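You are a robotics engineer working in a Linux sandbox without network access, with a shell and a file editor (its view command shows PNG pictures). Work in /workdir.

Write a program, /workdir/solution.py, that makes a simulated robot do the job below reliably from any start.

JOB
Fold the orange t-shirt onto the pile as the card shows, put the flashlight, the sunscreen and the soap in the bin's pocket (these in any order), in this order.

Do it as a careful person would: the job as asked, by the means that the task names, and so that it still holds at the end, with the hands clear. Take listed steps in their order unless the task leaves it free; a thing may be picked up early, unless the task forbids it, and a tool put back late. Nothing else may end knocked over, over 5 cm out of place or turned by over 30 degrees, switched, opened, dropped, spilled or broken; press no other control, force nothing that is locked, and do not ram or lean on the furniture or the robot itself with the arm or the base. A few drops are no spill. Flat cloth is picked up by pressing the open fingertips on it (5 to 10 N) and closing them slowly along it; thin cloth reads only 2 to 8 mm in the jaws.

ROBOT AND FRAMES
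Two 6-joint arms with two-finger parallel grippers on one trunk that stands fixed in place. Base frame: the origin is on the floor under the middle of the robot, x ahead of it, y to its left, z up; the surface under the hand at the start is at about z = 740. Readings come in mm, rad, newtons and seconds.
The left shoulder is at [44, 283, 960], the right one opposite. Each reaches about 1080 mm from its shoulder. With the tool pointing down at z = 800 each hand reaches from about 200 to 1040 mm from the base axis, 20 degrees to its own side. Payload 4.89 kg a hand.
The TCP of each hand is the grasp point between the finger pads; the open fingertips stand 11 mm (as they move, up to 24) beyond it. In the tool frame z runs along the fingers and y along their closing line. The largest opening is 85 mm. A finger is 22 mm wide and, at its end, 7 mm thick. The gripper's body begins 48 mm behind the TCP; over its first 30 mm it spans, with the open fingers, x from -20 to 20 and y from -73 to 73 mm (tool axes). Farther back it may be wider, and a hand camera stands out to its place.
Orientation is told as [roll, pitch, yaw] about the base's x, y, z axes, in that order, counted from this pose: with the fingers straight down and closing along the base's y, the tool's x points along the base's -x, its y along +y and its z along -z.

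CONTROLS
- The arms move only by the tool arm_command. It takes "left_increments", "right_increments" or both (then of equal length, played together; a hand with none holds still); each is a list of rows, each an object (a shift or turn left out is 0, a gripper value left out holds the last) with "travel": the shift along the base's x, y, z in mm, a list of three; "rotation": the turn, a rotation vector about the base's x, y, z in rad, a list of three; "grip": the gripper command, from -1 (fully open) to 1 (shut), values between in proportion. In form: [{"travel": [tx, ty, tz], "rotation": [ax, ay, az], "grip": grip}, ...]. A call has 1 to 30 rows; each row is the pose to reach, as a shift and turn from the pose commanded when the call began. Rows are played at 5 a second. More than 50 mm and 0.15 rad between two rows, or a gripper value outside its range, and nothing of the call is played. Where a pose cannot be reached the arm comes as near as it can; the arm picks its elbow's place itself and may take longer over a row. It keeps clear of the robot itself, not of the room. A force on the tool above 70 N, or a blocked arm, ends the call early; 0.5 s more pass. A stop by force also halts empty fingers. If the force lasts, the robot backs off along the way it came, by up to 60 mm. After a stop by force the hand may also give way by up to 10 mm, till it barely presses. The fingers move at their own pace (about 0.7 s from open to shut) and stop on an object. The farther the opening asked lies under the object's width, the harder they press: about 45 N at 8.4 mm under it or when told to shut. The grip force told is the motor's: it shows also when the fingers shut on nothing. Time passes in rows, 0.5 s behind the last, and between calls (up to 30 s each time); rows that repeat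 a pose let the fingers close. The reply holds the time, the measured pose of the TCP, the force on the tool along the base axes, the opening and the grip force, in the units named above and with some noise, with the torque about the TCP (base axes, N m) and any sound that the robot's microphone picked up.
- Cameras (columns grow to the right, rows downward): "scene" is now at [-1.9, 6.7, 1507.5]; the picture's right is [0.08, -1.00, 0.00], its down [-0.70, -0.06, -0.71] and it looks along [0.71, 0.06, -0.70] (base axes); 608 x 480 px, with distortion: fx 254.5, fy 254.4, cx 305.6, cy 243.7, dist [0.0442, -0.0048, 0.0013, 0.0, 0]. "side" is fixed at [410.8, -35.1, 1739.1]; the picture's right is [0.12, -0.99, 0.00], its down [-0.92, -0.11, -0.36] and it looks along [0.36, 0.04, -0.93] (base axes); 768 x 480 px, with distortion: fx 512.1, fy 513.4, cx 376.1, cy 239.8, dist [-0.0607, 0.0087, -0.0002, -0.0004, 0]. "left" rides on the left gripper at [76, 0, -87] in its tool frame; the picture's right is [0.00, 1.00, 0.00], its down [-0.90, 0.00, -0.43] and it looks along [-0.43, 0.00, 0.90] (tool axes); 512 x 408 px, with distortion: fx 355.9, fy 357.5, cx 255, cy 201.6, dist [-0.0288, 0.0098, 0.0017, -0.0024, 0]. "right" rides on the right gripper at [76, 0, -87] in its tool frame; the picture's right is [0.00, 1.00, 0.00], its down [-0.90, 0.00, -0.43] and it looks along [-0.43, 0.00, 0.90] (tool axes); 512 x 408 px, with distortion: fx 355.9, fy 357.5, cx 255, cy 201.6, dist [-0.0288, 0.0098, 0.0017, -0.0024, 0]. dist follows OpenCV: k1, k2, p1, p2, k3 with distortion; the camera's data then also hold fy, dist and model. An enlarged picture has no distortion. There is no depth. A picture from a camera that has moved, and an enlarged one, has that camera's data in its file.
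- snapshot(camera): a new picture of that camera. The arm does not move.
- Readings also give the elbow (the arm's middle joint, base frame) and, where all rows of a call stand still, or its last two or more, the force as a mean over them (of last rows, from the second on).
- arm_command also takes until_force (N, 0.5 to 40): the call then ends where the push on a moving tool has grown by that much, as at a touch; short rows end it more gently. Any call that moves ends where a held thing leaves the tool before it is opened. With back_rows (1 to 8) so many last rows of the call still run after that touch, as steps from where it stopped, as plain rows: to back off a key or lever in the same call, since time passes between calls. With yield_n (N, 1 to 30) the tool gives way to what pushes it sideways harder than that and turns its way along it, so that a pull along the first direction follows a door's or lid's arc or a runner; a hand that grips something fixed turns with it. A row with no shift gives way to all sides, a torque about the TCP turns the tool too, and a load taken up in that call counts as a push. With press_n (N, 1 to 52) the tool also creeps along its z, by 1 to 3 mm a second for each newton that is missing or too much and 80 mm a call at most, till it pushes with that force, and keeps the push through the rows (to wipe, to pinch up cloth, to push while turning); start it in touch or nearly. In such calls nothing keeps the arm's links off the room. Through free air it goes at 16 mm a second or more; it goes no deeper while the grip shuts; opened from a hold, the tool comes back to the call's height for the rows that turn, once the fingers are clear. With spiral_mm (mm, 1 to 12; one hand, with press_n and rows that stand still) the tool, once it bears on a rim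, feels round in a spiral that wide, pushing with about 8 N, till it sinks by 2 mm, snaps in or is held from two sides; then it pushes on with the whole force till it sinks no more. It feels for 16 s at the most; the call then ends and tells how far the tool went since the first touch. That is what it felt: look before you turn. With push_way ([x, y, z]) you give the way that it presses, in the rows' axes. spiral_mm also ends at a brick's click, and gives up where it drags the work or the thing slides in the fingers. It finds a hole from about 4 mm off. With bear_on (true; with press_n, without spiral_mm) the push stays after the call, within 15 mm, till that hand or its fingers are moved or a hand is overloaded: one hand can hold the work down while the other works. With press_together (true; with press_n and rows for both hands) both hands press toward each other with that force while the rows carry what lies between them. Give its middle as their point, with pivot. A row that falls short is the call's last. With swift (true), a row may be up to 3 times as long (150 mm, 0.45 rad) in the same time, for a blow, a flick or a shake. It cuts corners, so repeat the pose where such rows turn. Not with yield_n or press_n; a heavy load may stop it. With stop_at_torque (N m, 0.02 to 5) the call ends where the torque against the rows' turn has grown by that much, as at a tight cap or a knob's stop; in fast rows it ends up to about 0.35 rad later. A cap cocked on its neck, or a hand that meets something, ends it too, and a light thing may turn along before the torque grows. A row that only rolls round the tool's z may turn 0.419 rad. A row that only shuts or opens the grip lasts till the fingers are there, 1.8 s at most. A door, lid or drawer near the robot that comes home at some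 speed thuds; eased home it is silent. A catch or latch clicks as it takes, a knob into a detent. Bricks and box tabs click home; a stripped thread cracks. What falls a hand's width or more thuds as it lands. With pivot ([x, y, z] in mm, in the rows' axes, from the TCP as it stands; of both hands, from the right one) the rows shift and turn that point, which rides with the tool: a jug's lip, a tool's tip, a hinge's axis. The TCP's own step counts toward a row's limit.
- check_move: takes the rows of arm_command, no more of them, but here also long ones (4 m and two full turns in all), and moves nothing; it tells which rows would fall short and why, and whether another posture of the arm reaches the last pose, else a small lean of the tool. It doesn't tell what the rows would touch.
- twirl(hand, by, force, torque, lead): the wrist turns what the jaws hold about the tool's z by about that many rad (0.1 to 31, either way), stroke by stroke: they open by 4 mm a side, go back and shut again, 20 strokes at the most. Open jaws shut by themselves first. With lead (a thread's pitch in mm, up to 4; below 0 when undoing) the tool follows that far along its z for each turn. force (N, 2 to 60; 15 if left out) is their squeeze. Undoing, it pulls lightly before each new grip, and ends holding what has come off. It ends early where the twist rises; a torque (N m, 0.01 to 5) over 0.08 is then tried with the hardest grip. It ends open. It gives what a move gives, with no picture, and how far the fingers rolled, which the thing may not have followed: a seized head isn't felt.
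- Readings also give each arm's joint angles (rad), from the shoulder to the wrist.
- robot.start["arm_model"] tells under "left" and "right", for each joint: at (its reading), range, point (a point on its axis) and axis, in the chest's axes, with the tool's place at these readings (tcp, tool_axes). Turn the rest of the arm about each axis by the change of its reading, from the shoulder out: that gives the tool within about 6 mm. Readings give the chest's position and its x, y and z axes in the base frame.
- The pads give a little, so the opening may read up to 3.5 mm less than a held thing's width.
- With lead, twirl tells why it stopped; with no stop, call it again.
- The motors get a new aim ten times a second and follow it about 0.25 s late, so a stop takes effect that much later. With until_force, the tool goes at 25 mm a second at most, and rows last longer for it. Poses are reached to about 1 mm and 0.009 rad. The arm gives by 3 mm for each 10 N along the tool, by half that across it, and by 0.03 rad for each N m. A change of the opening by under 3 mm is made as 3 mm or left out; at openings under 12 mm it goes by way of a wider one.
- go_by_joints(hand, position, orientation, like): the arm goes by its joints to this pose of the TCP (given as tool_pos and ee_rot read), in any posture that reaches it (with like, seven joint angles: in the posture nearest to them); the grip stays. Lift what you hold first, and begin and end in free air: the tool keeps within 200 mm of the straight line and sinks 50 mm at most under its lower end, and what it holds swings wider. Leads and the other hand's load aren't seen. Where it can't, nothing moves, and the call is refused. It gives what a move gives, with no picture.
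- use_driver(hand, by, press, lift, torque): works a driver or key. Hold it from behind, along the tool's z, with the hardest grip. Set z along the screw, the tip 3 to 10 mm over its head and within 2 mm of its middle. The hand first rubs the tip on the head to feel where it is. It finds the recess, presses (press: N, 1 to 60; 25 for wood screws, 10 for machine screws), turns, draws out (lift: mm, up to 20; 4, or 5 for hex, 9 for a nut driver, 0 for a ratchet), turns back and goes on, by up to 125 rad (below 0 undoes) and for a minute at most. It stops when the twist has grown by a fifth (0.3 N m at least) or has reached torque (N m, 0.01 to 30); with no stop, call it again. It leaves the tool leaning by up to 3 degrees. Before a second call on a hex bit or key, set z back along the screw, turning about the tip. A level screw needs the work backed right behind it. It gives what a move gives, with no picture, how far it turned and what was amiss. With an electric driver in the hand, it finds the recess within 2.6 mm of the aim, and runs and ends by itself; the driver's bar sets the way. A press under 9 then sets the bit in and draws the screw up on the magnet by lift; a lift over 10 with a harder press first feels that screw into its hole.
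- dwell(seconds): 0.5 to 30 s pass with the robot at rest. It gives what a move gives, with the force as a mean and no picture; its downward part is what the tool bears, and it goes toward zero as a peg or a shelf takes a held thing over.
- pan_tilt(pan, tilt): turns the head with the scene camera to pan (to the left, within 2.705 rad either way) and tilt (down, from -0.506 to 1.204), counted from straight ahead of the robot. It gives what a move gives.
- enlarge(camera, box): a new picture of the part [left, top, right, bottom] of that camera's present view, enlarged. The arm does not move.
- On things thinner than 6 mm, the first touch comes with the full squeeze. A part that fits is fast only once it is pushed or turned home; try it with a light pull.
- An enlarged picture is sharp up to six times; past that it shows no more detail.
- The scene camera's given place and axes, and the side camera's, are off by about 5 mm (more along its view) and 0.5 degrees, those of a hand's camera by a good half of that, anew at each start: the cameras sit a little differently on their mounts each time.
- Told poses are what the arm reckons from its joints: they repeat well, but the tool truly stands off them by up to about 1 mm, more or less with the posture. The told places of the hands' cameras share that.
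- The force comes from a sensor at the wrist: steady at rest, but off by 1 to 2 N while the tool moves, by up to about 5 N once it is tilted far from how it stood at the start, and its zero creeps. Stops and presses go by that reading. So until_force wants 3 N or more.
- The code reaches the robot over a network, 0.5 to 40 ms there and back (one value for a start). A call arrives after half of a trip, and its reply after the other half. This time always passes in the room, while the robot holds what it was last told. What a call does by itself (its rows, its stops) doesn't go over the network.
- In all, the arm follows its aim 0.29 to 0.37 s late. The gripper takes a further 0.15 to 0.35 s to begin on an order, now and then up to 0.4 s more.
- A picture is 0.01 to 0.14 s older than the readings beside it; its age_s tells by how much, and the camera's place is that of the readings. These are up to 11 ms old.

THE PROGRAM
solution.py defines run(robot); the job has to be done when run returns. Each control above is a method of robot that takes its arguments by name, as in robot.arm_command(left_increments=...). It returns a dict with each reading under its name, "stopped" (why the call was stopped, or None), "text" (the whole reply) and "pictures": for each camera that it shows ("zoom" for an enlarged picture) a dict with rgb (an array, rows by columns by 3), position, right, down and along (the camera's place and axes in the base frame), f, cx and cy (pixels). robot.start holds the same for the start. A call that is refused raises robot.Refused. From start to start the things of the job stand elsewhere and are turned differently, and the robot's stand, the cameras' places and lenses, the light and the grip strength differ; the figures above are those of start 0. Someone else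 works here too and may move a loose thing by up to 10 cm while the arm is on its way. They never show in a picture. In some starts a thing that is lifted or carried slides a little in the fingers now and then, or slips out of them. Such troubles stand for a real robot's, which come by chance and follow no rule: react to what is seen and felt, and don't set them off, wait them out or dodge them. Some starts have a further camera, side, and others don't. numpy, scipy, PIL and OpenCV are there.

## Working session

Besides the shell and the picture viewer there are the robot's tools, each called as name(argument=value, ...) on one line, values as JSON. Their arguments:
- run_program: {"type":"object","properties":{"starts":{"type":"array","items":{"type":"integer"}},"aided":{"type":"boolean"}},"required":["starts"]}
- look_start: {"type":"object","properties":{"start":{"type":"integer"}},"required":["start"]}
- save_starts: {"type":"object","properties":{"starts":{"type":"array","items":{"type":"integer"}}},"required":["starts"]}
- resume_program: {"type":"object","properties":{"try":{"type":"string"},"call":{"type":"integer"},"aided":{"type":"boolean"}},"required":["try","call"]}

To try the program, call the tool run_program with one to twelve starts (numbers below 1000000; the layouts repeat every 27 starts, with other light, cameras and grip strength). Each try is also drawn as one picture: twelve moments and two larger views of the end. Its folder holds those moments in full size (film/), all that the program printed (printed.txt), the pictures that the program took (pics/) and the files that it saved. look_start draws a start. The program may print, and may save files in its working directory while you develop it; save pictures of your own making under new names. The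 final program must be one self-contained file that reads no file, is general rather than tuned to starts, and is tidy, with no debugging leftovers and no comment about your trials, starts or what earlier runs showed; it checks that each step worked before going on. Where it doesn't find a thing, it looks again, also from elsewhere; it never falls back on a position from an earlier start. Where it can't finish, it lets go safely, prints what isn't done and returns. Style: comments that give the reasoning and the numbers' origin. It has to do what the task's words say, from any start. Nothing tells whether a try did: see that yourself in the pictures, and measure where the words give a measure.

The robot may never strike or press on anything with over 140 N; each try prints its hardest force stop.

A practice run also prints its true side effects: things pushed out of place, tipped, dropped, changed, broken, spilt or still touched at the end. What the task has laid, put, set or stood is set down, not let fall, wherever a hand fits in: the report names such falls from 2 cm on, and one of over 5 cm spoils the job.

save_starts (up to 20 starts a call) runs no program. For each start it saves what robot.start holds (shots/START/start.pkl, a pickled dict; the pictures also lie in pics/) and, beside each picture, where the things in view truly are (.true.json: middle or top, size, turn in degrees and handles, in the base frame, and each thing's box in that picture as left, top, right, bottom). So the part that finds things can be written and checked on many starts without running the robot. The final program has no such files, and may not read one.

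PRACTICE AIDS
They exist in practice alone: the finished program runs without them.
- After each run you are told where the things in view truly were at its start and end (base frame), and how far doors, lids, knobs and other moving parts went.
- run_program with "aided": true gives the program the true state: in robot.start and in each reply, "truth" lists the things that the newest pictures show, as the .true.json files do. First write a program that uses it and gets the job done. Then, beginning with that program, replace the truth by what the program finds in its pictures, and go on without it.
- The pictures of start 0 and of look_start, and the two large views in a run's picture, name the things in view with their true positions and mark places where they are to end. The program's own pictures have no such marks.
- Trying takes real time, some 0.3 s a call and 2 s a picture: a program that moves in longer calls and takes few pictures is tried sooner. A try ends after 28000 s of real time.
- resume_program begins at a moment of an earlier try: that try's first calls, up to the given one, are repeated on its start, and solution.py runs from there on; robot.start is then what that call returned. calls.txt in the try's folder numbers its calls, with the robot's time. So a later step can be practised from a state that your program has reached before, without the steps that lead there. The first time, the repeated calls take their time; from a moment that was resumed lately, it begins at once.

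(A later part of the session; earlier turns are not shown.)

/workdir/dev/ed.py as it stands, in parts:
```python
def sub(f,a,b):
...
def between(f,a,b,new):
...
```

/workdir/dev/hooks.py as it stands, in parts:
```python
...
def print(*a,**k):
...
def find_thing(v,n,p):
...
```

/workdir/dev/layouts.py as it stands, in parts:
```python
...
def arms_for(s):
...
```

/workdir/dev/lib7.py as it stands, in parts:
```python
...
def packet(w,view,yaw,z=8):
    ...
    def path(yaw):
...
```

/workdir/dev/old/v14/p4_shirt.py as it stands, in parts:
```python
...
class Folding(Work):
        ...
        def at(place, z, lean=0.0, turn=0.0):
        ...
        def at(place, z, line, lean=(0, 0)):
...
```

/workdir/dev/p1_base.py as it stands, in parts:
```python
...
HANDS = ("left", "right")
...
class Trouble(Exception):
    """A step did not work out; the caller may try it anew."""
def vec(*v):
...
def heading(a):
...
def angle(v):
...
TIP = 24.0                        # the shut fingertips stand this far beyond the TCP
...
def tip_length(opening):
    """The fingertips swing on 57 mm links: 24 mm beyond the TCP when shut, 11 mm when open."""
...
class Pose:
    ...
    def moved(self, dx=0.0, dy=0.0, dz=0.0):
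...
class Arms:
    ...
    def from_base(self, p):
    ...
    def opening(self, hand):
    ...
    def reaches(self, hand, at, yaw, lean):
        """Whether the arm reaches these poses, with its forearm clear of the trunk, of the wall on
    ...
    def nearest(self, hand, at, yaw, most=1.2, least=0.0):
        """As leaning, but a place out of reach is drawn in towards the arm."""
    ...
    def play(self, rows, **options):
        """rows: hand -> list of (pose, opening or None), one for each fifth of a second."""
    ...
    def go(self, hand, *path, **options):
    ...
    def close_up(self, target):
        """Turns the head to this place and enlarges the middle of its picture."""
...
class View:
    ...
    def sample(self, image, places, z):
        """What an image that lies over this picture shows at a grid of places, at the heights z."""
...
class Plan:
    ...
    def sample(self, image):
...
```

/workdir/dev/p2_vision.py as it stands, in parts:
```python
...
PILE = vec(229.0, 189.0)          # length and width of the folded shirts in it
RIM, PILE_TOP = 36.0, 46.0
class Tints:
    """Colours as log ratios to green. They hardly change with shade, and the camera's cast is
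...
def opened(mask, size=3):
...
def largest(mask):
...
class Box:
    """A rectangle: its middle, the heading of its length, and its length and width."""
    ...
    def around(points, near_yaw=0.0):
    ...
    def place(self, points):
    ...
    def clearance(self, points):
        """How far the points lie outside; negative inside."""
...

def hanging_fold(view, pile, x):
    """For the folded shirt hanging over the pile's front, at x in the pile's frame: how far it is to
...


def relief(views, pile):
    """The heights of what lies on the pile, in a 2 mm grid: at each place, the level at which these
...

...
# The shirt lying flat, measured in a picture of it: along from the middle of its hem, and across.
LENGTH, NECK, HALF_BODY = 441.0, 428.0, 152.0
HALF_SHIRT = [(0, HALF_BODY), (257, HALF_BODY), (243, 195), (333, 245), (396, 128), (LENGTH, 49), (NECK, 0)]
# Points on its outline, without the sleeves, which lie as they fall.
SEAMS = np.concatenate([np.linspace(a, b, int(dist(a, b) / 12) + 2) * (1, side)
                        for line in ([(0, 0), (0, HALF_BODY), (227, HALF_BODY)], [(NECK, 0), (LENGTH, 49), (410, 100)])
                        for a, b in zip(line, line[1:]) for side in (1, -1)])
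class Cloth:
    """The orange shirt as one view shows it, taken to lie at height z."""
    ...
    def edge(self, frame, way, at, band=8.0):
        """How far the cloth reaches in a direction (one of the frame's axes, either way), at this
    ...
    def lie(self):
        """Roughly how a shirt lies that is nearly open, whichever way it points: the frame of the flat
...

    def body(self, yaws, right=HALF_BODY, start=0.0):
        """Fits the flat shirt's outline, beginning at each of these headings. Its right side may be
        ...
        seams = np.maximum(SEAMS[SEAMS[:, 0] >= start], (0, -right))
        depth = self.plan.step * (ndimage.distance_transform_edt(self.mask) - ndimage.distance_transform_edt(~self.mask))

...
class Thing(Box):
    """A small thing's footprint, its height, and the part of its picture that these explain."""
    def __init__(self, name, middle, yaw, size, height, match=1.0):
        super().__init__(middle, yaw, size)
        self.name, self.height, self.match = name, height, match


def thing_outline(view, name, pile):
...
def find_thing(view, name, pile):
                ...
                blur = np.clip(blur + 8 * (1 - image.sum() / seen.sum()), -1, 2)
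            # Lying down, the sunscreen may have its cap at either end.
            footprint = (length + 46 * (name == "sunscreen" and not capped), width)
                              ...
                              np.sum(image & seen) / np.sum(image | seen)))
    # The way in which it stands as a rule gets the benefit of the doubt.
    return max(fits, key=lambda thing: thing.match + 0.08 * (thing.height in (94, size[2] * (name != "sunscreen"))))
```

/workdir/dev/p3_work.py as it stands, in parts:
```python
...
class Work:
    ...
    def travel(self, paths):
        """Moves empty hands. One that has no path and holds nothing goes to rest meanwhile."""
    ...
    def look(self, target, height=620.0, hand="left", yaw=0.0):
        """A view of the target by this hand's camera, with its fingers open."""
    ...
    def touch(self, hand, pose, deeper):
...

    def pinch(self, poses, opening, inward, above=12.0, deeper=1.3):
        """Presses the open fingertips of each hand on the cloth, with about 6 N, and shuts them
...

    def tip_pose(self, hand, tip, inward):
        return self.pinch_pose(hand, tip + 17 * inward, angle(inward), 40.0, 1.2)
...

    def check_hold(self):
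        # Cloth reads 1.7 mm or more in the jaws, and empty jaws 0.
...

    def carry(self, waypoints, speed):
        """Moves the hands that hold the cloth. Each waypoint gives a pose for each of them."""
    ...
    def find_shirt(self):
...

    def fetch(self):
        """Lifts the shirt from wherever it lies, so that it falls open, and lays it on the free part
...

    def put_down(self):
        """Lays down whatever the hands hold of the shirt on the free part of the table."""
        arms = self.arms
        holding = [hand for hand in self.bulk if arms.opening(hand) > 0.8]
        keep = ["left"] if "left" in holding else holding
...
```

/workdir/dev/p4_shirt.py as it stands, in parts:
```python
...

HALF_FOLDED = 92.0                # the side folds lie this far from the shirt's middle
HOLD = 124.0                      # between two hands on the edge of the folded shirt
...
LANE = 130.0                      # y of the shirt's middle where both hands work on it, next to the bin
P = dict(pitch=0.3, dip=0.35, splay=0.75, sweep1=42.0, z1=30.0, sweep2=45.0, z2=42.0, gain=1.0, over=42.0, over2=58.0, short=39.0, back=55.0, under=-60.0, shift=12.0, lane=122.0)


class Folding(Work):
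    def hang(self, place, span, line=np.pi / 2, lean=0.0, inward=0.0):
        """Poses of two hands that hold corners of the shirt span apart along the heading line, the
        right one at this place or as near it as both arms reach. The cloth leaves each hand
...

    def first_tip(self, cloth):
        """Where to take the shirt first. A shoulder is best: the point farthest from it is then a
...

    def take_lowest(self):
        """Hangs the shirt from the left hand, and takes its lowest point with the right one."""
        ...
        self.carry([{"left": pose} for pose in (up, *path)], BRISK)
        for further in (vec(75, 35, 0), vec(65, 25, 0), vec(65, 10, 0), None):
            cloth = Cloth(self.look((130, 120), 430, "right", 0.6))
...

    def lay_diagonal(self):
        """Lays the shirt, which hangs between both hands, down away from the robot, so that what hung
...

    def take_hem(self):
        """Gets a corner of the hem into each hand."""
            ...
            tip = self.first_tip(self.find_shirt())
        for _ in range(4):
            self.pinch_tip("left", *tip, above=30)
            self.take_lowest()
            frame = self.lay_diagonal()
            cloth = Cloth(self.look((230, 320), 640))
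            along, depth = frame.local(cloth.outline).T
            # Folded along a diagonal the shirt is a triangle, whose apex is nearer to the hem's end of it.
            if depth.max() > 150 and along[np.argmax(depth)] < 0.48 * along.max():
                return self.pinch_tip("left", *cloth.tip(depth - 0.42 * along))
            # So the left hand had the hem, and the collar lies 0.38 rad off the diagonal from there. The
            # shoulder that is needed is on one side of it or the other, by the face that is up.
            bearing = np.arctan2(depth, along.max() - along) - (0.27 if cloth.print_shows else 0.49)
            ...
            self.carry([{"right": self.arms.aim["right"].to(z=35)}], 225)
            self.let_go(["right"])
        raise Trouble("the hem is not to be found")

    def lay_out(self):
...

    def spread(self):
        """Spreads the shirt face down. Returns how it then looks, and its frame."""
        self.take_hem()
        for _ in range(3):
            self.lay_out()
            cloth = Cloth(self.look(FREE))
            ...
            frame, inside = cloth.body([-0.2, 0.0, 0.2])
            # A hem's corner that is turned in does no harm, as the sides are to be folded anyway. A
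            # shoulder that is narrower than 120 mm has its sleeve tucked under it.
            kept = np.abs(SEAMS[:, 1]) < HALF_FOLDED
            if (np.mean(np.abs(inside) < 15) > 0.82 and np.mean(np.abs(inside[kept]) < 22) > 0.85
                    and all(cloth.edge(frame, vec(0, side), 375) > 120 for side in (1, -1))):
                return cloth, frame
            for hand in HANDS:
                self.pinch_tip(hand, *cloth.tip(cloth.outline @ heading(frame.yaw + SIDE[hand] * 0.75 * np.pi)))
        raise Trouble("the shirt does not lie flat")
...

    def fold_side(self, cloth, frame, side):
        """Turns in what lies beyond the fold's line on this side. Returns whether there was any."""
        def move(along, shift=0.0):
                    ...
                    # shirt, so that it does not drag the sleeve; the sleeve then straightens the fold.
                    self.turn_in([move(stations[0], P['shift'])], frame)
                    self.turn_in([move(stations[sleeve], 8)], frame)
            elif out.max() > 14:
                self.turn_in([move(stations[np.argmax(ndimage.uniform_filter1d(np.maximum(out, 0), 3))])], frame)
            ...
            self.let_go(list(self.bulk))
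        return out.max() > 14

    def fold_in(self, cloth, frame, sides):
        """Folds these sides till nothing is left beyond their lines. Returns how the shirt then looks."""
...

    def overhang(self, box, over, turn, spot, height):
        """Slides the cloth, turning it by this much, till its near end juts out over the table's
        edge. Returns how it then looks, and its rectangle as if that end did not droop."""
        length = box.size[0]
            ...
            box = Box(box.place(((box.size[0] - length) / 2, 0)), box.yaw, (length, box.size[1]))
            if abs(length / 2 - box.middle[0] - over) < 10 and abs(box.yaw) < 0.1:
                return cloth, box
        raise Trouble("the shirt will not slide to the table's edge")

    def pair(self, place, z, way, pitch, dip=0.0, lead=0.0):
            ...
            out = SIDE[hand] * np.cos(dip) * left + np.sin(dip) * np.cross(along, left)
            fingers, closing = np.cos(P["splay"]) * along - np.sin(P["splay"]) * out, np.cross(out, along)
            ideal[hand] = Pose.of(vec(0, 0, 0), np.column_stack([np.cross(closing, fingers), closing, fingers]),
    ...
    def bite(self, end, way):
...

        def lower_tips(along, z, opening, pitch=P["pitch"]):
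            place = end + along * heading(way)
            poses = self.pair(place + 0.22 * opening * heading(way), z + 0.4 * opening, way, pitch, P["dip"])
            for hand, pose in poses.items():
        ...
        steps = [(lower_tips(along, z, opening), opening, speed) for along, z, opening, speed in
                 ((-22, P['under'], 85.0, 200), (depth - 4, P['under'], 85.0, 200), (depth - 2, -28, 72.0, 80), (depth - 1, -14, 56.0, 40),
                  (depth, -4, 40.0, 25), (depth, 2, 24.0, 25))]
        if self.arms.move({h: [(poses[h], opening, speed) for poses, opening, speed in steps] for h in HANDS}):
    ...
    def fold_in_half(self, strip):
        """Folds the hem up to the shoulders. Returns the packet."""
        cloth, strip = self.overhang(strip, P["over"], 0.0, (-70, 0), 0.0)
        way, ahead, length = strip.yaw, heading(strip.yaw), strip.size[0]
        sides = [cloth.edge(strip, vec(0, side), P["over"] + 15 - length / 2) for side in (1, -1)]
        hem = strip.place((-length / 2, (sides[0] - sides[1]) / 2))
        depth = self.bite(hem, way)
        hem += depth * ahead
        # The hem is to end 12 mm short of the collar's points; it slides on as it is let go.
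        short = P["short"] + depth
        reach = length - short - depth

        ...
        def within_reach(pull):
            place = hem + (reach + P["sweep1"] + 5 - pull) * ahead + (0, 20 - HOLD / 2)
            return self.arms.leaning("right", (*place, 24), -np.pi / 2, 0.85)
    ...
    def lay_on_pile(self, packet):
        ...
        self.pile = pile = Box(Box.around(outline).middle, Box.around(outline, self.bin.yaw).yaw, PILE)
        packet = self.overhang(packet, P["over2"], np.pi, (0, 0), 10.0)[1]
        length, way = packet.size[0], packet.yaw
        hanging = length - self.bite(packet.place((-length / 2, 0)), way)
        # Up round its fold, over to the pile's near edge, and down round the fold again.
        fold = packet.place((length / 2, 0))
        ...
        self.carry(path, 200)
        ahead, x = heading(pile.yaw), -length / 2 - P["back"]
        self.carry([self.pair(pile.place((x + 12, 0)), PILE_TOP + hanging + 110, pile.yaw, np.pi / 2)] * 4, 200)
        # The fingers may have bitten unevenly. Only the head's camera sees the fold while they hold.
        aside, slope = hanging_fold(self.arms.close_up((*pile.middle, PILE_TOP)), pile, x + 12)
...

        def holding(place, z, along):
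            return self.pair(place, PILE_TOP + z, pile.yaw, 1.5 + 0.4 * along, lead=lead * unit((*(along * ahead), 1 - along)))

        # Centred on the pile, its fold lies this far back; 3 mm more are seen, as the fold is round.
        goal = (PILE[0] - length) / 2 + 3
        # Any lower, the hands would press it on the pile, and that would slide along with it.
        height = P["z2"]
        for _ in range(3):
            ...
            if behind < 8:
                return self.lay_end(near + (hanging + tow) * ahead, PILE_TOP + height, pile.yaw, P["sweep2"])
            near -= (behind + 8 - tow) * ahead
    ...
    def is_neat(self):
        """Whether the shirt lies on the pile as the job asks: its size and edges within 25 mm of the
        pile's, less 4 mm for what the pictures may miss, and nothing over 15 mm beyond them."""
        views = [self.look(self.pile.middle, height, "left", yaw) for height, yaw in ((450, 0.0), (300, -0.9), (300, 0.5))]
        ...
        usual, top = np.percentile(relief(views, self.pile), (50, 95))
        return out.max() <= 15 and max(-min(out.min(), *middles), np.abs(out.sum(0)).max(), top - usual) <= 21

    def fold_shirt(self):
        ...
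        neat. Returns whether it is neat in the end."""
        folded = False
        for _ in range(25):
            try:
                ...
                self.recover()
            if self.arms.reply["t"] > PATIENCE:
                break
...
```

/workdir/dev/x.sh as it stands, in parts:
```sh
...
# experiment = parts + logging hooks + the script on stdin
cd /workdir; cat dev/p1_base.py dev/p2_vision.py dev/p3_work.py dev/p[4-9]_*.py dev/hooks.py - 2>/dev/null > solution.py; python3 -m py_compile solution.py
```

View /workdir/view/a.png

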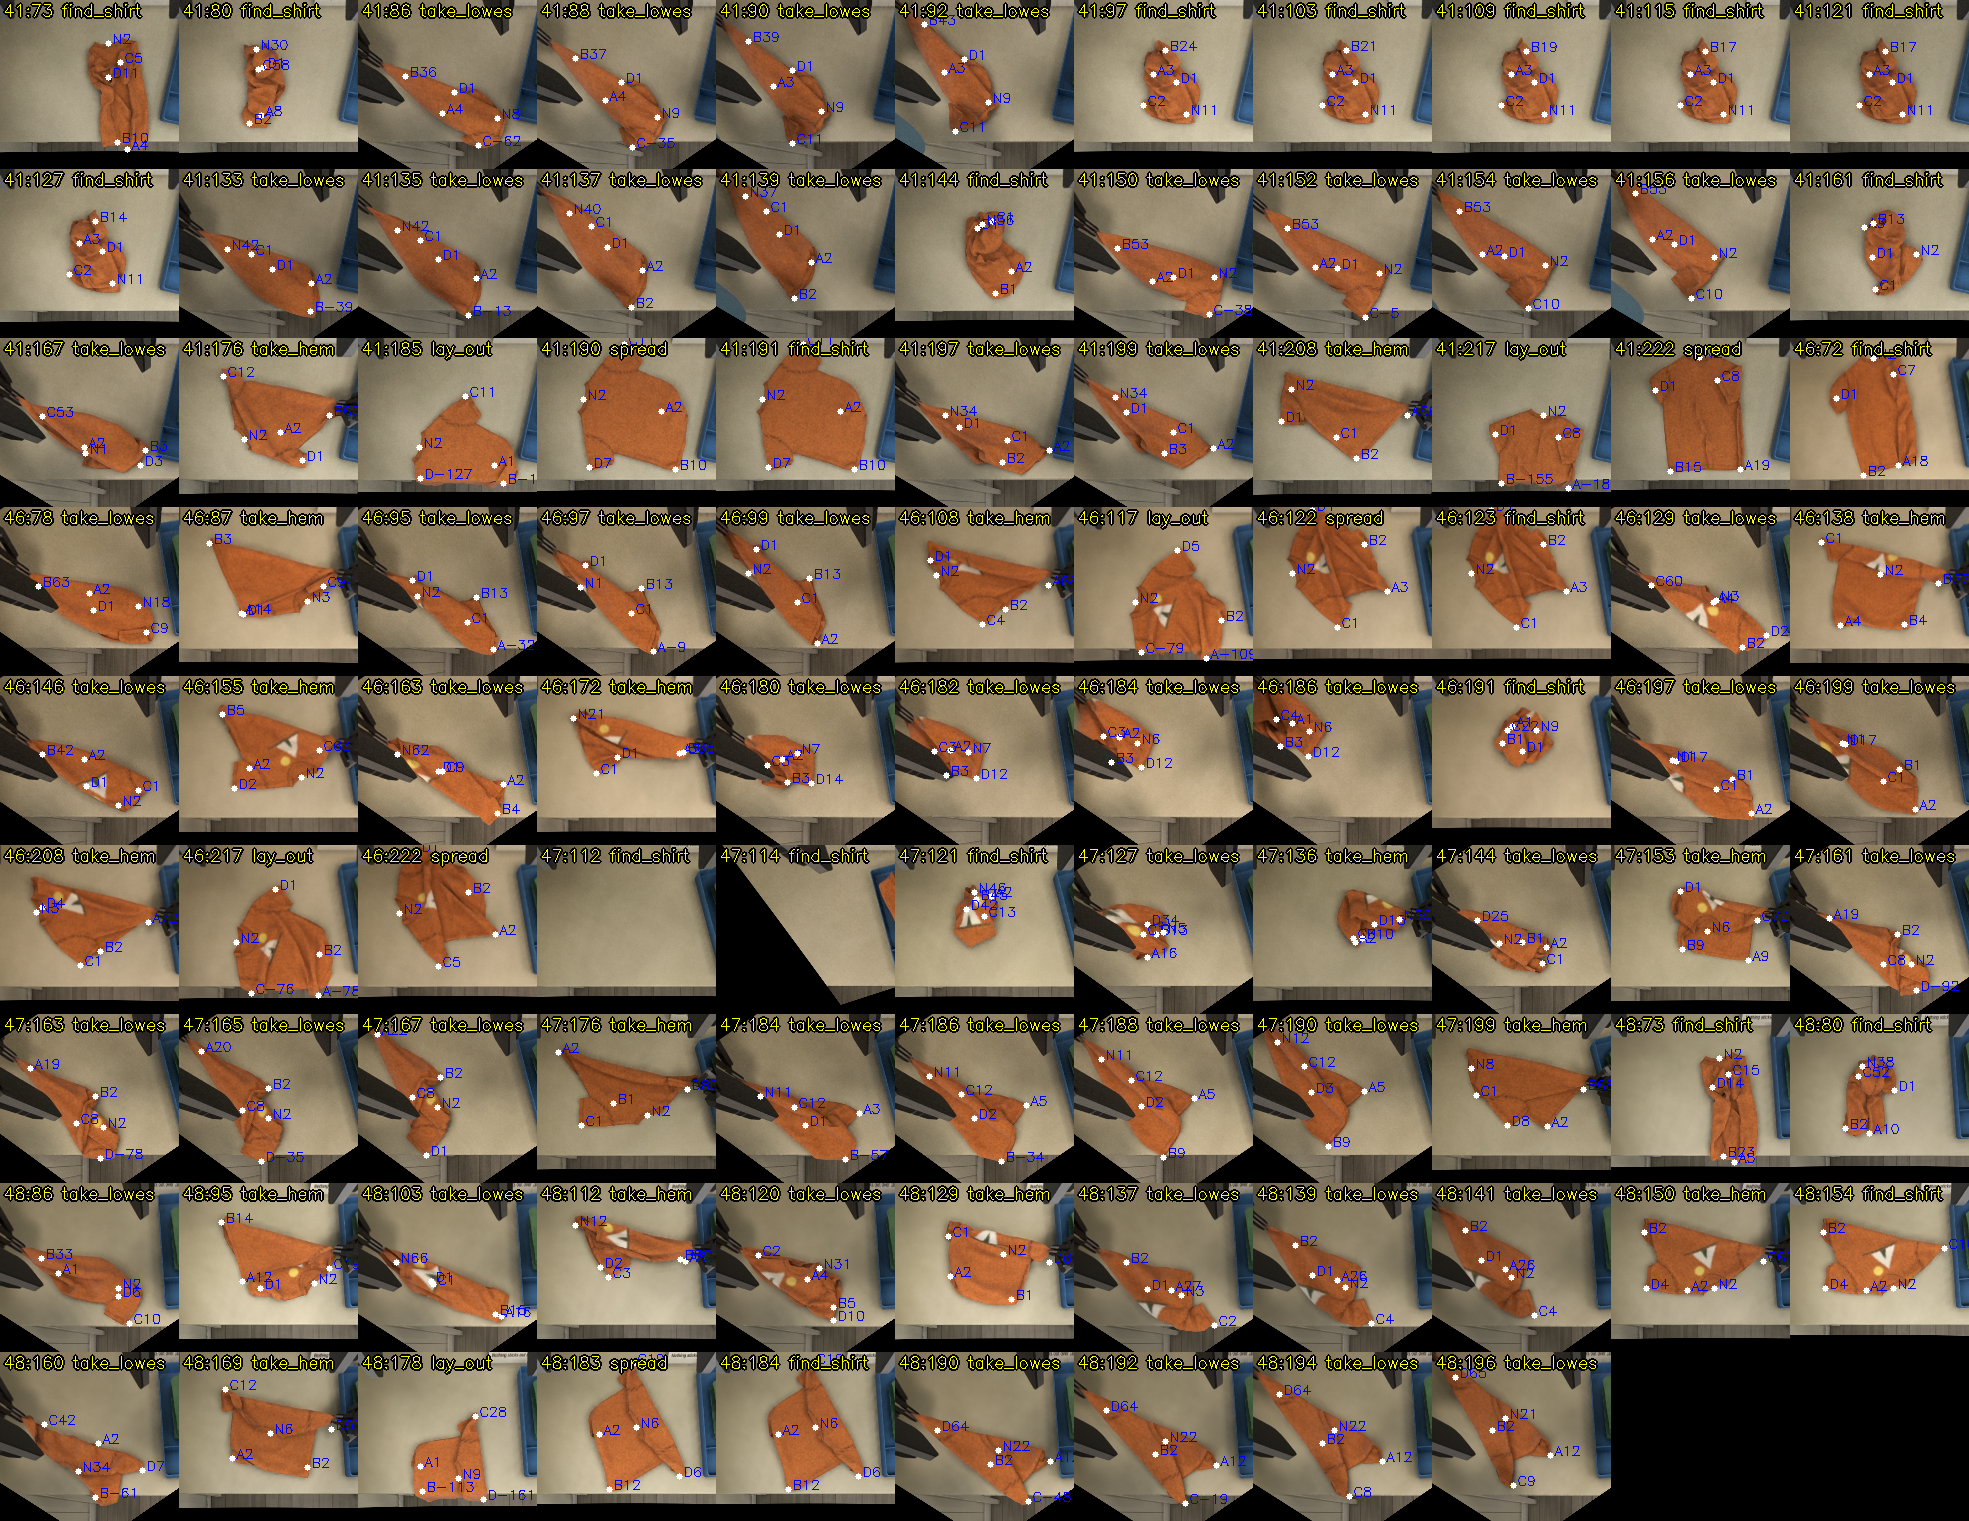

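```bash
cd /workdir/dev; cat > hp.py <<'EOF'
from dry import *
import layouts
np.set_printoptions(precision=0,suppress=True,linewidth=200)
for s in range(27):
    A,b,T=layouts.arms_for(s); t=T['orange t-shirt']
    k=np.array([A.from_base(p) for p in t['own_corners']+[t['neck']]]); c=A.from_base(t['centre'])
    d=k[:,:2]-c[:2]
    print('%2d'%s,c[:2].round(),'N dir %4.0f'%np.degrees(np.arctan2(d[4,1],d[4,0])),np.linalg.norm(d,axis=1).round(),end=' |\n' if s%2 else ' | ')
EOF
python3 hp.py
```

```text
 0 [342. 174.] N dir   96 [ 18.  54.  96.  98. 116.] |  1 [300. 183.] N dir   75 [ 19.  53.  94.  99. 115.] |
 2 [319. 172.] N dir  102 [ 18.  54.  95.  98. 116.] |  3 [258. 212.] N dir  102 [ 19.  53.  94.  99. 114.] |
 4 [343. 233.] N dir   86 [ 19.  53.  95.  98. 115.] |  5 [288. 285.] N dir  108 [ 19.  54.  96.  99. 115.] |
 6 [305. 230.] N dir   81 [ 19.  53.  95.  99. 114.] |  7 [306. 123.] N dir   86 [ 19.  53.  95.  98. 115.] |
 8 [312. 200.] N dir  107 [ 19.  53.  96.  98. 115.] |  9 [221. 212.] N dir  115 [ 19.  54.  95.  99. 115.] |
10 [219. 328.] N dir   91 [ 19.  54.  95.  99. 115.] | 11 [337. 254.] N dir   87 [ 20.  54.  95.  99. 115.] |
12 [292. 156.] N dir   85 [ 19.  53.  95.  99. 115.] | 13 [332. 167.] N dir   88 [ 18.  54.  96.  99. 115.] |
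14 [294. 209.] N dir   89 [ 19.  54.  95.  99. 115.] | 15 [297. 185.] N dir   69 [ 18.  54.  95.  98. 116.] |
16 [247. 278.] N dir  111 [ 18.  53.  95.  98. 116.] | 17 [240. 166.] N dir  103 [ 19.  53.  95.  99. 115.] |
18 [292. 161.] N dir   93 [ 19.  53.  95.  99. 115.] | 19 [316. 166.] N dir   73 [ 19.  54.  95.  98. 115.] |
20 [236. 203.] N dir   86 [ 19.  53.  96.  99. 115.] | 21 [231. 161.] N dir   89 [ 19.  53.  95. 100. 114.] |
22 [274. 100.] N dir   82 [ 19.  53.  94.  99. 115.] | 23 [276. 181.] N dir  108 [ 19.  54.  96.  99. 115.] |
24 [314. 167.] N dir  115 [ 19.  53.  94.  99. 115.] | 25 [269. 259.] N dir   88 [ 18.  54.  96.  99. 115.] |
26 [267. 102.] N dir   81 [ 19.  53.  95.  99. 114.] | 
```

```bash
cd /workdir/dev; python3 - <<'EOF'
import json
for s in (43,45,51):
    M=[json.loads(l) for l in open(f'/workdir/runs/022_start{s}/meta.jsonl')]
    m=[m for m in M if 'is_neat' in m['who']][0]
    for t in m['truth']:
        if 'shirt' in t['name'] and (s==43 or 'orange' in t['name']): print(s,json.dumps(t)[:900])
EOF
```

```text
43 {"name": "orange t-shirt", "centre": [878.0, 15.0, 798.0], "corners": [[783.0, -79.0, 795.0], [976.0, -76.0, 802.0], [980.0, 97.0, 808.0], [784.0, 104.0, 799.0]], "top_z": 821.0, "own_corners": [[972.0, 37.0, 796.0], [975.0, -36.0, 798.0], [883.0, 49.0, 795.0], [920.0, 4.0, 802.0]], "lies_open": 0.28, "neck": [989.0, 5.0, 789.0]}
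43 {"name": "folded green t-shirt", "centre": [891.0, 9.0, 775.0], "size": [189.0, 229.0, 21.0], "yaw": -91.0, "tilt": 0, "foot_top_z": [765.0, 786.0]}
43 {"name": "folded green t-shirt", "centre": [889.0, 11.0, 754.0], "size": [189.0, 229.0, 21.0], "yaw": -93.0, "tilt": 0, "foot_top_z": [742.0, 766.0]}
45 {"name": "orange t-shirt", "centre": [875.0, 44.0, 799.0], "corners": [[791.0, -55.0, 802.0], [991.0, -37.0, 791.0], [970.0, 137.0, 794.0], [773.0, 115.0, 784.0]], "top_z": 822.0, "own_corners": [[968.0, 70.0, 795.0], [977.0, 15.0, 796.0], [869.0, 64.0, 797.0], [900.0, 118.0, 812.0]], "lies_open": 0.26, "neck": [972.0, 42.0, 795.0]}
51 {"name": "orange t-shirt", "centre": [899.0, 84.0, 799.0], "corners": [[1010.0, -8.0, 799.0], [1022.0, 167.0, 800.0], [809.0, 175.0, 789.0], [803.0, 4.0, 803.0]], "top_z": 821.0, "own_corners": [[1013.0, 110.0, 797.0], [1007.0, 5.0, 804.0], [920.0, 125.0, 793.0], [924.0, 126.0, 810.0]], "lies_open": 0.26, "neck": [995.0, 65.0, 791.0]}
```

```bash
cd /workdir/dev; mkdir -p old/v22 && cp p?_*.py hooks.py mock.py old/v22/; cat ed.py; cat e11.py e13.py | cut -c1-220; python3 - <<'EOF'
from runs import *
S=shots('/workdir/runs/022_start52')
for m,v,k in S:
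    if m['n'] in (123,125,127,137,139,141):
        t=find_thing(v,'sunscreen',Box((300,-130),0,PILE)); T=Tints(v.rgb,1.5)
        ends=t.place([[(-48,0),(48,0)]])
        print(m['n'],round(np.degrees(t.yaw)),[v.sample(x,ends,t.height/2+5)[0].round(2).tolist() for x in (T.red,T.blue,T.light-T.table_light)])
EOF
```

```text
def sub(f,a,b):
    s=open(f).read(); assert s.count(a)==1,(f,s.count(a),a); open(f,'w').write(s.replace(a,b))
def between(f,a,b,new):
    s=open(f).read(); i=s.index(a); j=s.index(b,i); open(f,'w').write(s[:i]+new+s[j:])
def _tr(w,name):
    t=_TRUTH.get(name)
    return (w.arms.from_base(t['centre']).round().tolist(),t['yaw'],t['tilt']) if t else None
_ft=find_thing
def find_thing(v,n,p):
    r=_ft(v,n,p); t=_TRUTH.get(n)
    log('  thing',n,r and (r.middle,round(np.degrees(r.yaw)),int(r.height),round(r.match,2)),t and (_ARMS[0].from_base(t['centre']),t['yaw'],t['tilt'])); return r
_wrap(Packing,'plan',lambda r,w,t,o:log('  plan',t.name,r and (r[0],r[1].at,round(r[1].yaw,2),r[1].lean,r[2].at,round(r[2].yaw,2),r[3:])))
def main(robot):
    w=Packing(robot); w.survey(); print('left out',w.pack())
    log('FINAL',[(n,w.pocket.local(_tr(w,n)[0]),_tr(w,n)) for n in BODIES if n in _TRUTH])
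VAR={0:dict(gain=0.0),1:dict(z2=36.0),2:dict(),3:dict(gain=0.0,z2=48.0,sweep2=55.0),5:dict(),7:dict(),14:dict(),17:dict(z1=24.0),
     6:dict(),11:dict(gain=0.0,z1=36.0),12:dict(z2=36.0,sweep2=35.0),21:dict(gain=0.0)}
PATIENCE=420.0
_mf=Folding.misfit; _CNT=[0]
def _misfit(w):
    r=_mf(w); _CNT[0]+=1
    return 99 if _CNT[0]==1 else min(r,0)
Folding.misfit=_misfit
def main(robot):
    P.update(VAR.get(variant(),{})); log(P)
    job=Job(robot); job.survey(); job.fold_shirt()
123 168 [[0.019999999552965164, -0.029999999329447746], [-0.05999999865889549, 0.07000000029802322], [-0.09000000357627869, 0.30000001192092896]]
125 168 [[0.019999999552965164, -0.03999999910593033], [-0.009999999776482582, 0.10999999940395355], [-0.09000000357627869, 0.4099999964237213]]
127 168 [[0.029999999329447746, -0.03999999910593033], [-0.07000000029802322, 0.10999999940395355], [-0.1599999964237213, 0.4099999964237213]]
137 171 [[0.019999999552965164, -0.029999999329447746], [-0.07000000029802322, 0.07000000029802322], [-0.14000000059604645, 0.25999999046325684]]
139 168 [[0.07000000029802322, -0.03999999910593033], [-0.27000001072883606, 0.10999999940395355], [-0.27000001072883606, 0.20000000298023224]]
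141 168 [[0.15000000596046448, -0.05000000074505806], [-0.6600000262260437, 0.11999999731779099], [-0.2800000011920929, 0.019999999552965164]]
```

```bash
cd /workdir/dev; cat > /tmp/ed1.py <<'EOF'
import sys; sys.path.insert(0,'/workdir/dev')
from ed import *
# ---------------- p2
f='p2_vision.py'
between(f,'def hanging_fold','def relief','''def hanging_offset(view, pile, x):
    """How far the lower end of the folded shirt, which hangs at x in the pile's frame, is to the
    left of the pile. Both are measured in one picture, so that the camera's error drops out."""
    tints, middles = Tints(view.rgb), []
    along, across = np.meshgrid(np.arange(160.0), np.arange(-140.0, 141))
    for colour, ahead, z in ((tints.green, along - 170, 25.0), (tints.orange, x + 0 * along, along + 90)):
        mask = largest(opened(view.sample(colour, pile.place(np.dstack([ahead, across])), z) > 0.5, 5))
        if mask.sum() < 5000:
            return 0.0
        # The corners are round, so the sides count from 30 mm behind the edge.
        sides = mask[:, int(np.median(mask[mask.any(1)].argmax(1))) + 30:][:, :30]
        middles.append(np.median(sides.argmax(0) - sides[::-1].argmax(0)) / 2)
    return middles[1] - middles[0]


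''')
between(f,'    def body(self','        depth = self.plan.step * (ndimage','''    def body(self, yaws, folded=(), start=0.0):
        """Fits the flat shirt's outline, beginning at each of these headings. Its left (1) or right (-1)
        side may be folded in, and what lies short of start out of view. Returns its frame, from the
        hem's middle towards the collar, and how far each point of SEAMS lies inside."""
        right, left = (side * (HALF_FOLDED if side in folded else HALF_BODY) for side in (-1, 1))
        seams = SEAMS[SEAMS[:, 0] >= start].clip((0, right), (LENGTH, left))
''')
sub(f,"LENGTH, NECK, HALF_BODY = 441.0, 428.0, 152.0\n","LENGTH, NECK, HALF_BODY = 441.0, 428.0, 152.0\nHALF_FOLDED = 92.0                # side folds this far from its middle make it as wide as the pile\n")
between(f,"            # Lying down, the sunscreen may","@@@" if False else "    # The way in which it stands",'''            fits.append(Thing(name, box.middle, box.yaw, (length, width), 94 if capped else height,
                              np.sum(image & seen) / np.sum(image | seen)))
''')
sub(f,'''    return max(fits, key=lambda thing: thing.match + 0.08 * (thing.height in (94, size[2] * (name != "sunscreen"))))''',
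'''    thing = max(fits, key=lambda fit: fit.match + 0.08 * (fit.height == (94 if name == "sunscreen" else size[2])))
    if thing.fallen:
        # It is taken to point towards its cap: the end at which the picture is whiter.
        white = view.sample(ndimage.gaussian_filter(view.rgb.min(-1), 1.5), thing.place([[(-48, 0), (48, 0)]]), 25.0)
        thing.yaw += np.pi * (white[0, 0] > white[0, 1])
        thing.middle, thing.size[0] = thing.place((11.5, 0)), 94
    return thing''')
sub(f,'''        self.name, self.height, self.match = name, height, match
''','''        self.name, self.height, self.match = name, height, match
        self.fallen = name == "sunscreen" and height < 94
''')
# ---------------- p3
f='p3_work.py'
between(f,'    def pinch(self','    def tip_pose','''    def pinch(self, poses, opening, inward, above=12.0):
        """Presses the open fingertips of each hand on the cloth, with about 6 N, and shuts them
        along it. inward is the way from there into the cloth."""
        arms = self.arms
        for deeper in (1.3, 1.8, 2.3):
            self.travel({h: [(self.rise(h, 70), opening), (pose.moved(dz=70), opening),
                             (pose.moved(dz=above), opening, 200)] for h, pose in poses.items()})
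            pressed = {h: self.touch(h, pose, deeper) for h, pose in poses.items()}
            # The fingers grow longer as they shut, and the hand rises with them.
            rise = 0.8 * (TIP - tip_length(opening))
            arms.play({h: [(pose.moved(dz=rise), 0.0)] for h, pose in pressed.items()})
            self.bulk.update({h: angle(inward) - pose.yaw for h, pose in poses.items()})
            # A hand that is left empty tries again, farther in and a little harder.
            poses = {h: pose.moved(*(9 * inward)) for h, pose in poses.items() if not self.holds(h)}
            if not poses:
                break
        self.check_hold()

''')
between(f,'    def check_hold','    def carry','''    def holds(self, hand):
        """Cloth reads 1.6 mm or more in the jaws, and empty jaws up to 0.4."""
        return self.arms.opening(hand) > 0.8

    def check_hold(self):
        for hand in self.bulk:
            if not self.holds(hand):
                raise Trouble("the %s hand has no hold of the shirt" % hand)

''')
between(f,'    def fetch(self)','    def put_down','''    def pinch_inside(self, cloth):
        """Pinches the shirt well inside its outline, with the left hand if that reaches. Only the upper
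        layers are caught, so that a folded shirt falls open. On the pile, the shoulder that is needed
        lies at the far right. Returns the hand."""
        inner = cloth.inner(45)[::20]
        for hand, place in itertools.product(HANDS, inner[np.argsort(inner @ vec(-1, 0.5))]):
            height = (PILE_TOP + 8) * (self.pile.clearance(place) < -10)
            # Seen from the front, what lies on the pile seems some 20 mm farther off.
            pose = self.pinch_pose(hand, place - (0.4 * height, 0), 0.0, 40.0, 1.2, height)
            if pose:
                self.pinch({hand: pose}, 40.0, vec(-1, 0), above=35)
                return hand
        raise Trouble("no hand can get at the shirt")

''')
sub(f,"[hand for hand in self.bulk if arms.opening(hand) > 0.8]","[hand for hand in self.bulk if self.holds(hand)]")
# ---------------- p4
f='p4_shirt.py'
between(f,'HALF_FOLDED = 92','HOLD =','')
between(f,'P = dict','\n\nclass Folding','''SPLAY = 0.75                      # rad by which the fingers of two such hands point inward
''')
between(f,'    def first_tip','    def take_lowest','''    def first_tip(self, cloth, state):
        """Where to take the shirt first. A shoulder is best: the point farthest from it is then a
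        corner of the hem. On a heap, the tip that sticks out most is the best guess."""
        frame, outline = cloth.lie(), cloth.outline
        # The left shoulder of a shirt that lies face down brings the print towards the robot.
        side = -1 if cloth.print_shows else 1
        if frame:
            score = -np.linalg.norm(outline - frame.place((NECK, 72 * side)), axis=1)
        elif state == "spread":
            score = outline @ vec(1, 0.4 * side)
        else:
            score = (np.linalg.norm(outline - cloth.points.mean(0), axis=1) - 0.3 * np.maximum(outline[:, 0] - 330, 0)
                     - np.maximum(70 - self.bin.clearance(outline), 0))
        return cloth.tip(score - 3 * np.maximum(25 - outline[:, 0], 0))

''')
between(f,'        for further in (vec(75','    def lay_diagonal','''        for _ in range(4):
            cloth = Cloth(self.look((130, 120), 430, "right", 0.6))
            tip, inward = cloth.tip(np.linalg.norm(cloth.outline - arms.aim["left"].at[:2], axis=1))
            if tip[0] > 10 and self.bin.clearance(tip) > 25 and self.tip_pose("right", tip, inward):
                return self.pinch_tip("right", tip, inward)
            # The point lies at the bin, over the table's edge or too far left: drag it from there.
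            further = vec(75, 35, 0) if tip[1] < 70 else vec(70, -70, 0)
            self.carry([{"left": arms.nearest("left", arms.aim["left"].at + further, yaw)}] * 2, 150)
        raise Trouble("the right hand cannot get at the shirt")

''')
between(f,'    def take_hem','            self.take_lowest()','''    def take_hem(self, state):
        """Gets a corner of the hem into each hand. state tells what the shirt last was: a "heap",
        "spread" with its collar at the far end, or "folded"."""
        cloth = self.find_shirt()
        tip = self.first_tip(cloth, state)
        if state != "folded" and self.tip_pose("left", *tip):
            self.pinch_tip("left", *tip, above=30)
        elif self.pinch_inside(cloth) == "right":
            raise Trouble("the shirt lay out of the left hand's reach")
        for _ in range(4):
''')
sub(f,'''            self.let_go(["right"])
        raise Trouble("the hem''','''            self.let_go(["right"])
            self.pinch_tip("left", *tip, above=30)
        raise Trouble("the hem''')
between(f,'    def spread(self)','            self.lay_out()','''    def spread(self, state):
        """Spreads the shirt face down. Returns how it then looks, and its frame."""
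        self.take_hem(state)
        # A shirt that is much narrower than its 304 mm has a pleat; less is asked of each new try.
        for width in (284, 270, 255):
''')
between(f,'''            # A hem's corner that is turned in''','            for hand in HANDS:\n                self.pinch_tip(hand','''            # A hem's corner that is turned in does no harm, as the sides are to be folded anyway. A
            # shoulder that is narrower than 120 mm has its sleeve tucked under it.
            kept = np.abs(SEAMS[:, 1]) < HALF_FOLDED
            waist, shoulders = ([cloth.edge(frame, vec(0, side), along) for side in (1, -1)] for along in (70, 375))
            if (np.mean(np.abs(inside) < 15) > 0.82 and np.mean(np.abs(inside[kept]) < 22) > 0.85
                    and sum(waist) > width and min(shoulders) > 120):
                return cloth, frame
''')
sub(f,"P['shift']","12")
between(f,'    def fold_in(self','    def overhang','''    def find_body(self, frame, folded):
        """Looks at the shirt, which lies in about this frame with these sides folded in. Returns how it
        looks, and its frame."""
        cloth = Cloth(self.look(frame.place((LENGTH / 2, -50 * sum(folded)))), 5)
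        frame, inside = cloth.body(frame.yaw + vec(-0.08, 0.08), folded)
        if np.mean(np.abs(inside) < 20) < 0.6:
            raise Trouble("the shirt has lost its shape")
        return cloth, frame

    def fold_in(self, cloth, frame, sides):
        """Folds these sides till nothing is left beyond their lines, or no more is gained. Returns how
        the shirt then looks, and its frame."""
        for least in (14, 14, 18, 24, 30):
            if not any(self.fold_side(cloth, frame, side, least) for side in sides):
                return cloth, frame
            cloth, frame = self.find_body(frame, sides)
        raise Trouble("the sides will not stay in")

    def fold_sides(self, cloth, frame):
        """Folds the sides and sleeves in. Returns the strip that is left."""
        # The fingers need 30 mm between the right sleeve and the bin.
        room = self.bin.clearance(cloth.outline).min()
        if room < 24:
            goal = Box(frame.middle + (0, 8), frame.yaw + (42 - room) / 330)
            self.slide([frame, goal], [(310, 0)])
            cloth, frame = self.find_body(goal, [])
        frame = self.fold_in(cloth, frame, [-1])[1]
        # That makes room to slide the shirt towards the bin, where both hands reach its left side.
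        goal = Box((22, LANE - 8))
        for _ in range(3):
            if self.slide([frame, goal], [(44, -60), (330, -20)]):
                break
            # The right hand does not reach the hem, so the left one swings that nearer, round the collar.
            swung = Box(frame.middle - (0, 70), frame.yaw + 70 / NECK)
            self.slide([frame, swung], [(60, -40)])
            frame = self.find_body(swung, [-1])[1]
        else:
            raise Trouble("the hands cannot slide the shirt towards the bin")
        cloth, frame = self.fold_in(*self.find_body(goal, [-1]), [1, -1])
        strip = Box.around(cloth.outline, frame.yaw)
        if np.any(np.abs(strip.size - (LENGTH, PILE[1])) > (22, 20)):
            raise Trouble("with its sides in, the shirt measures %s" % strip.size.round())
        return strip

''')
sub(f,'''    def fold_side(self, cloth, frame, side):
        """Turns in what lies beyond the fold's line on this side. Returns whether there was any."""''','''    def fold_side(self, cloth, frame, side, least):
        """Turns in what lies at least so far beyond the fold's line on this side. Returns whether there
        was any."""''')
sub(f,"elif out.max() > 14:","elif out.max() > least:")
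sub(f,"return out.max() > 14","return out.max() > least")
sub(f,'''        for _ in range(3):
            goal = Box((length / 2 - over''','''        for askew in (0.1, 0.15, 0.2):
            goal = Box((length / 2 - over''')
sub(f,"abs(box.yaw) < 0.1:","abs(box.yaw) < askew:")
sub(f,'np.cos(P["splay"]) * along - np.sin(P["splay"]) * out','np.cos(SPLAY) * along - np.sin(SPLAY) * out')
sub(f,'pitch=P["pitch"]','pitch=0.3'); sub(f,'P["dip"]','0.35')
sub(f,"((-22, P['under'], 85.0, 200), (depth - 4, P['under'], 85.0, 200), (depth - 2, -28, 72.0, 80), (depth - 1, -14, 56.0, 40),\n                  (depth, -4","((-22, -60, 85.0, 200), (depth - 4, -60, 85.0, 200), (depth - 2, -28, 72.0, 80),\n                  (depth - 1, -14, 56.0, 40), (depth, -4")
sub(f,'''        cloth, strip = self.overhang(strip, P["over"], 0.0, (-70, 0), 0.0)
        way, ahead, length = strip.yaw, heading(strip.yaw), strip.size[0]
        sides = [cloth.edge(strip, vec(0, side), P["over"] + 15 - length / 2) for side in (1, -1)]
        hem = strip.place((-length / 2, (sides[0] - sides[1]) / 2))
''','''        strip, hem = self.overhang(strip, 42.0, 0.0, (-70, 0), 0.0)
        way, ahead, length = strip.yaw, heading(strip.yaw), strip.size[0]
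''')
sub(f,'''edge. Returns how it then looks, and its rectangle as if that end did not droop."""''','''edge. Returns its rectangle and the middle of that end, as if it did not droop."""''')
sub(f,'''                return cloth, box
''','''                left, right = (cloth.edge(box, vec(0, side), over + 15 - length / 2) for side in (1, -1))
                return box, box.place((-length / 2, (left - right) / 2))
''')
sub(f,'''        # The hem is to end 12 mm short of the collar's points; it slides on as it is let go.
        short = P["short"] + depth
''','''        # The hem is to end level with the collar's points; it slides on by 26 mm as it is let go.
        short, height, sweep = 26 + depth, 30.0, 42.0
''')
s=open(f).read().replace('P["sweep1"]','sweep').replace('P["z1"]','height'); open(f,'w').write(s)
between(f,'        packet = self.overhang(packet','        # Up round its fold','''        packet, end = self.overhang(packet, 58.0, np.pi, (0, 0), 10.0)
        length, way = packet.size[0], packet.yaw
        hanging = length - self.bite(end, way)
''')
sub(f,'P["back"]','55')
between(f,'        # The fingers may have bitten','        def holding','''        # After an uneven bite it hangs askew, which only the head's camera sees while the hands hold.
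        # One hand then leads the other: by 2/3 of the offset to swing it straight, were it stiff, and
        # by all of it as it is.
        aside = hanging_offset(self.arms.close_up((*pile.middle, PILE_TOP)), pile, x + 12)
        lead, near = np.clip(1 - aside, -15, 15), pile.place((x, -2 - 0.2 * aside))

''')
sub(f,'''        # Centred on the pile, its fold lies this far back; 3 mm more are seen, as the fold is round.
        goal = (PILE[0] - length) / 2 + 3
''','''        # Centred on the pile, its fold lies this far back. It lies some 8 mm shorter than on the table,
        # and 3 mm more are seen, as the fold is round.
        goal = (PILE[0] - length + 8) / 2 + 3
''')
sub(f,'height = P["z2"]','height = 42.0'); sub(f,'P["sweep2"]','45.0')
sub(f,'''pile's, less 4 mm for what the pictures may miss, and nothing over 15 mm beyond them."""''','''pile's, less 4 mm for what the pictures may miss, and nothing sticking out by over 15 mm."""''')
sub(f,'''        return out.max() <= 15 and max(-min(out.min(), *middles), np.abs(out.sum(0)).max(), top - usual) <= 21''',
'''        # What is narrower than 50 mm and reaches beyond the rest sticks out.
        rest = Box.around(cloth.plan.outline(opened(cloth.mask, 25)), self.pile.yaw)
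        return (rest.clearance(cloth.outline).max() <= 15 + 4
                and max(np.abs(out).max(), -min(middles), np.abs(out.sum(0)).max(), top - usual) <= 25 - 4)''')
between(f,'        folded = False\n        for _ in range(25)','            if self.arms.reply["t"] > PATIENCE','''        state = "heap"
        while self.arms.reply["t"] < PATIENCE:
            try:
                state, flat = "heap", state
                flat = self.spread(flat)
                state = "spread"
                strip = self.fold_sides(*flat)
                state = "folded"
                self.lay_on_pile(self.fold_in_half(strip))
                if self.is_neat():
                    return True
                # Late in the day, a near miss is better than what another attempt may leave.
                if self.arms.reply["t"] > 0.6 * PATIENCE:
                    break
                print("the shirt on the pile is not neat enough; folding it again")
            except Trouble as trouble:
                print("%s; starting again" % trouble)
                state = "heap" if self.bulk else state
                self.recover()
''')
EOF
python3 /tmp/ed1.py; sed -n '/def fold_shirt/,/^def arc/p' p4_shirt.py; grep -n 'P\[' p4_shirt.py
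```

```text
    def fold_shirt(self):
        """Folds the shirt onto the pile, from the beginning again if a step fails or the result is not
        neat. Returns whether it is neat in the end."""
        state = "heap"
        while self.arms.reply["t"] < PATIENCE:
            try:
                state, flat = "heap", state
                flat = self.spread(flat)
                state = "spread"
                strip = self.fold_sides(*flat)
                state = "folded"
                self.lay_on_pile(self.fold_in_half(strip))
                if self.is_neat():
                    return True
                # Late in the day, a near miss is better than what another attempt may leave.
                if self.arms.reply["t"] > 0.6 * PATIENCE:
                    break
                print("the shirt on the pile is not neat enough; folding it again")
            except Trouble as trouble:
                print("%s; starting again" % trouble)
                state = "heap" if self.bulk else state
                self.recover()
            if self.arms.reply["t"] > PATIENCE:
                break
        return False


def arc(length, end_height):
```

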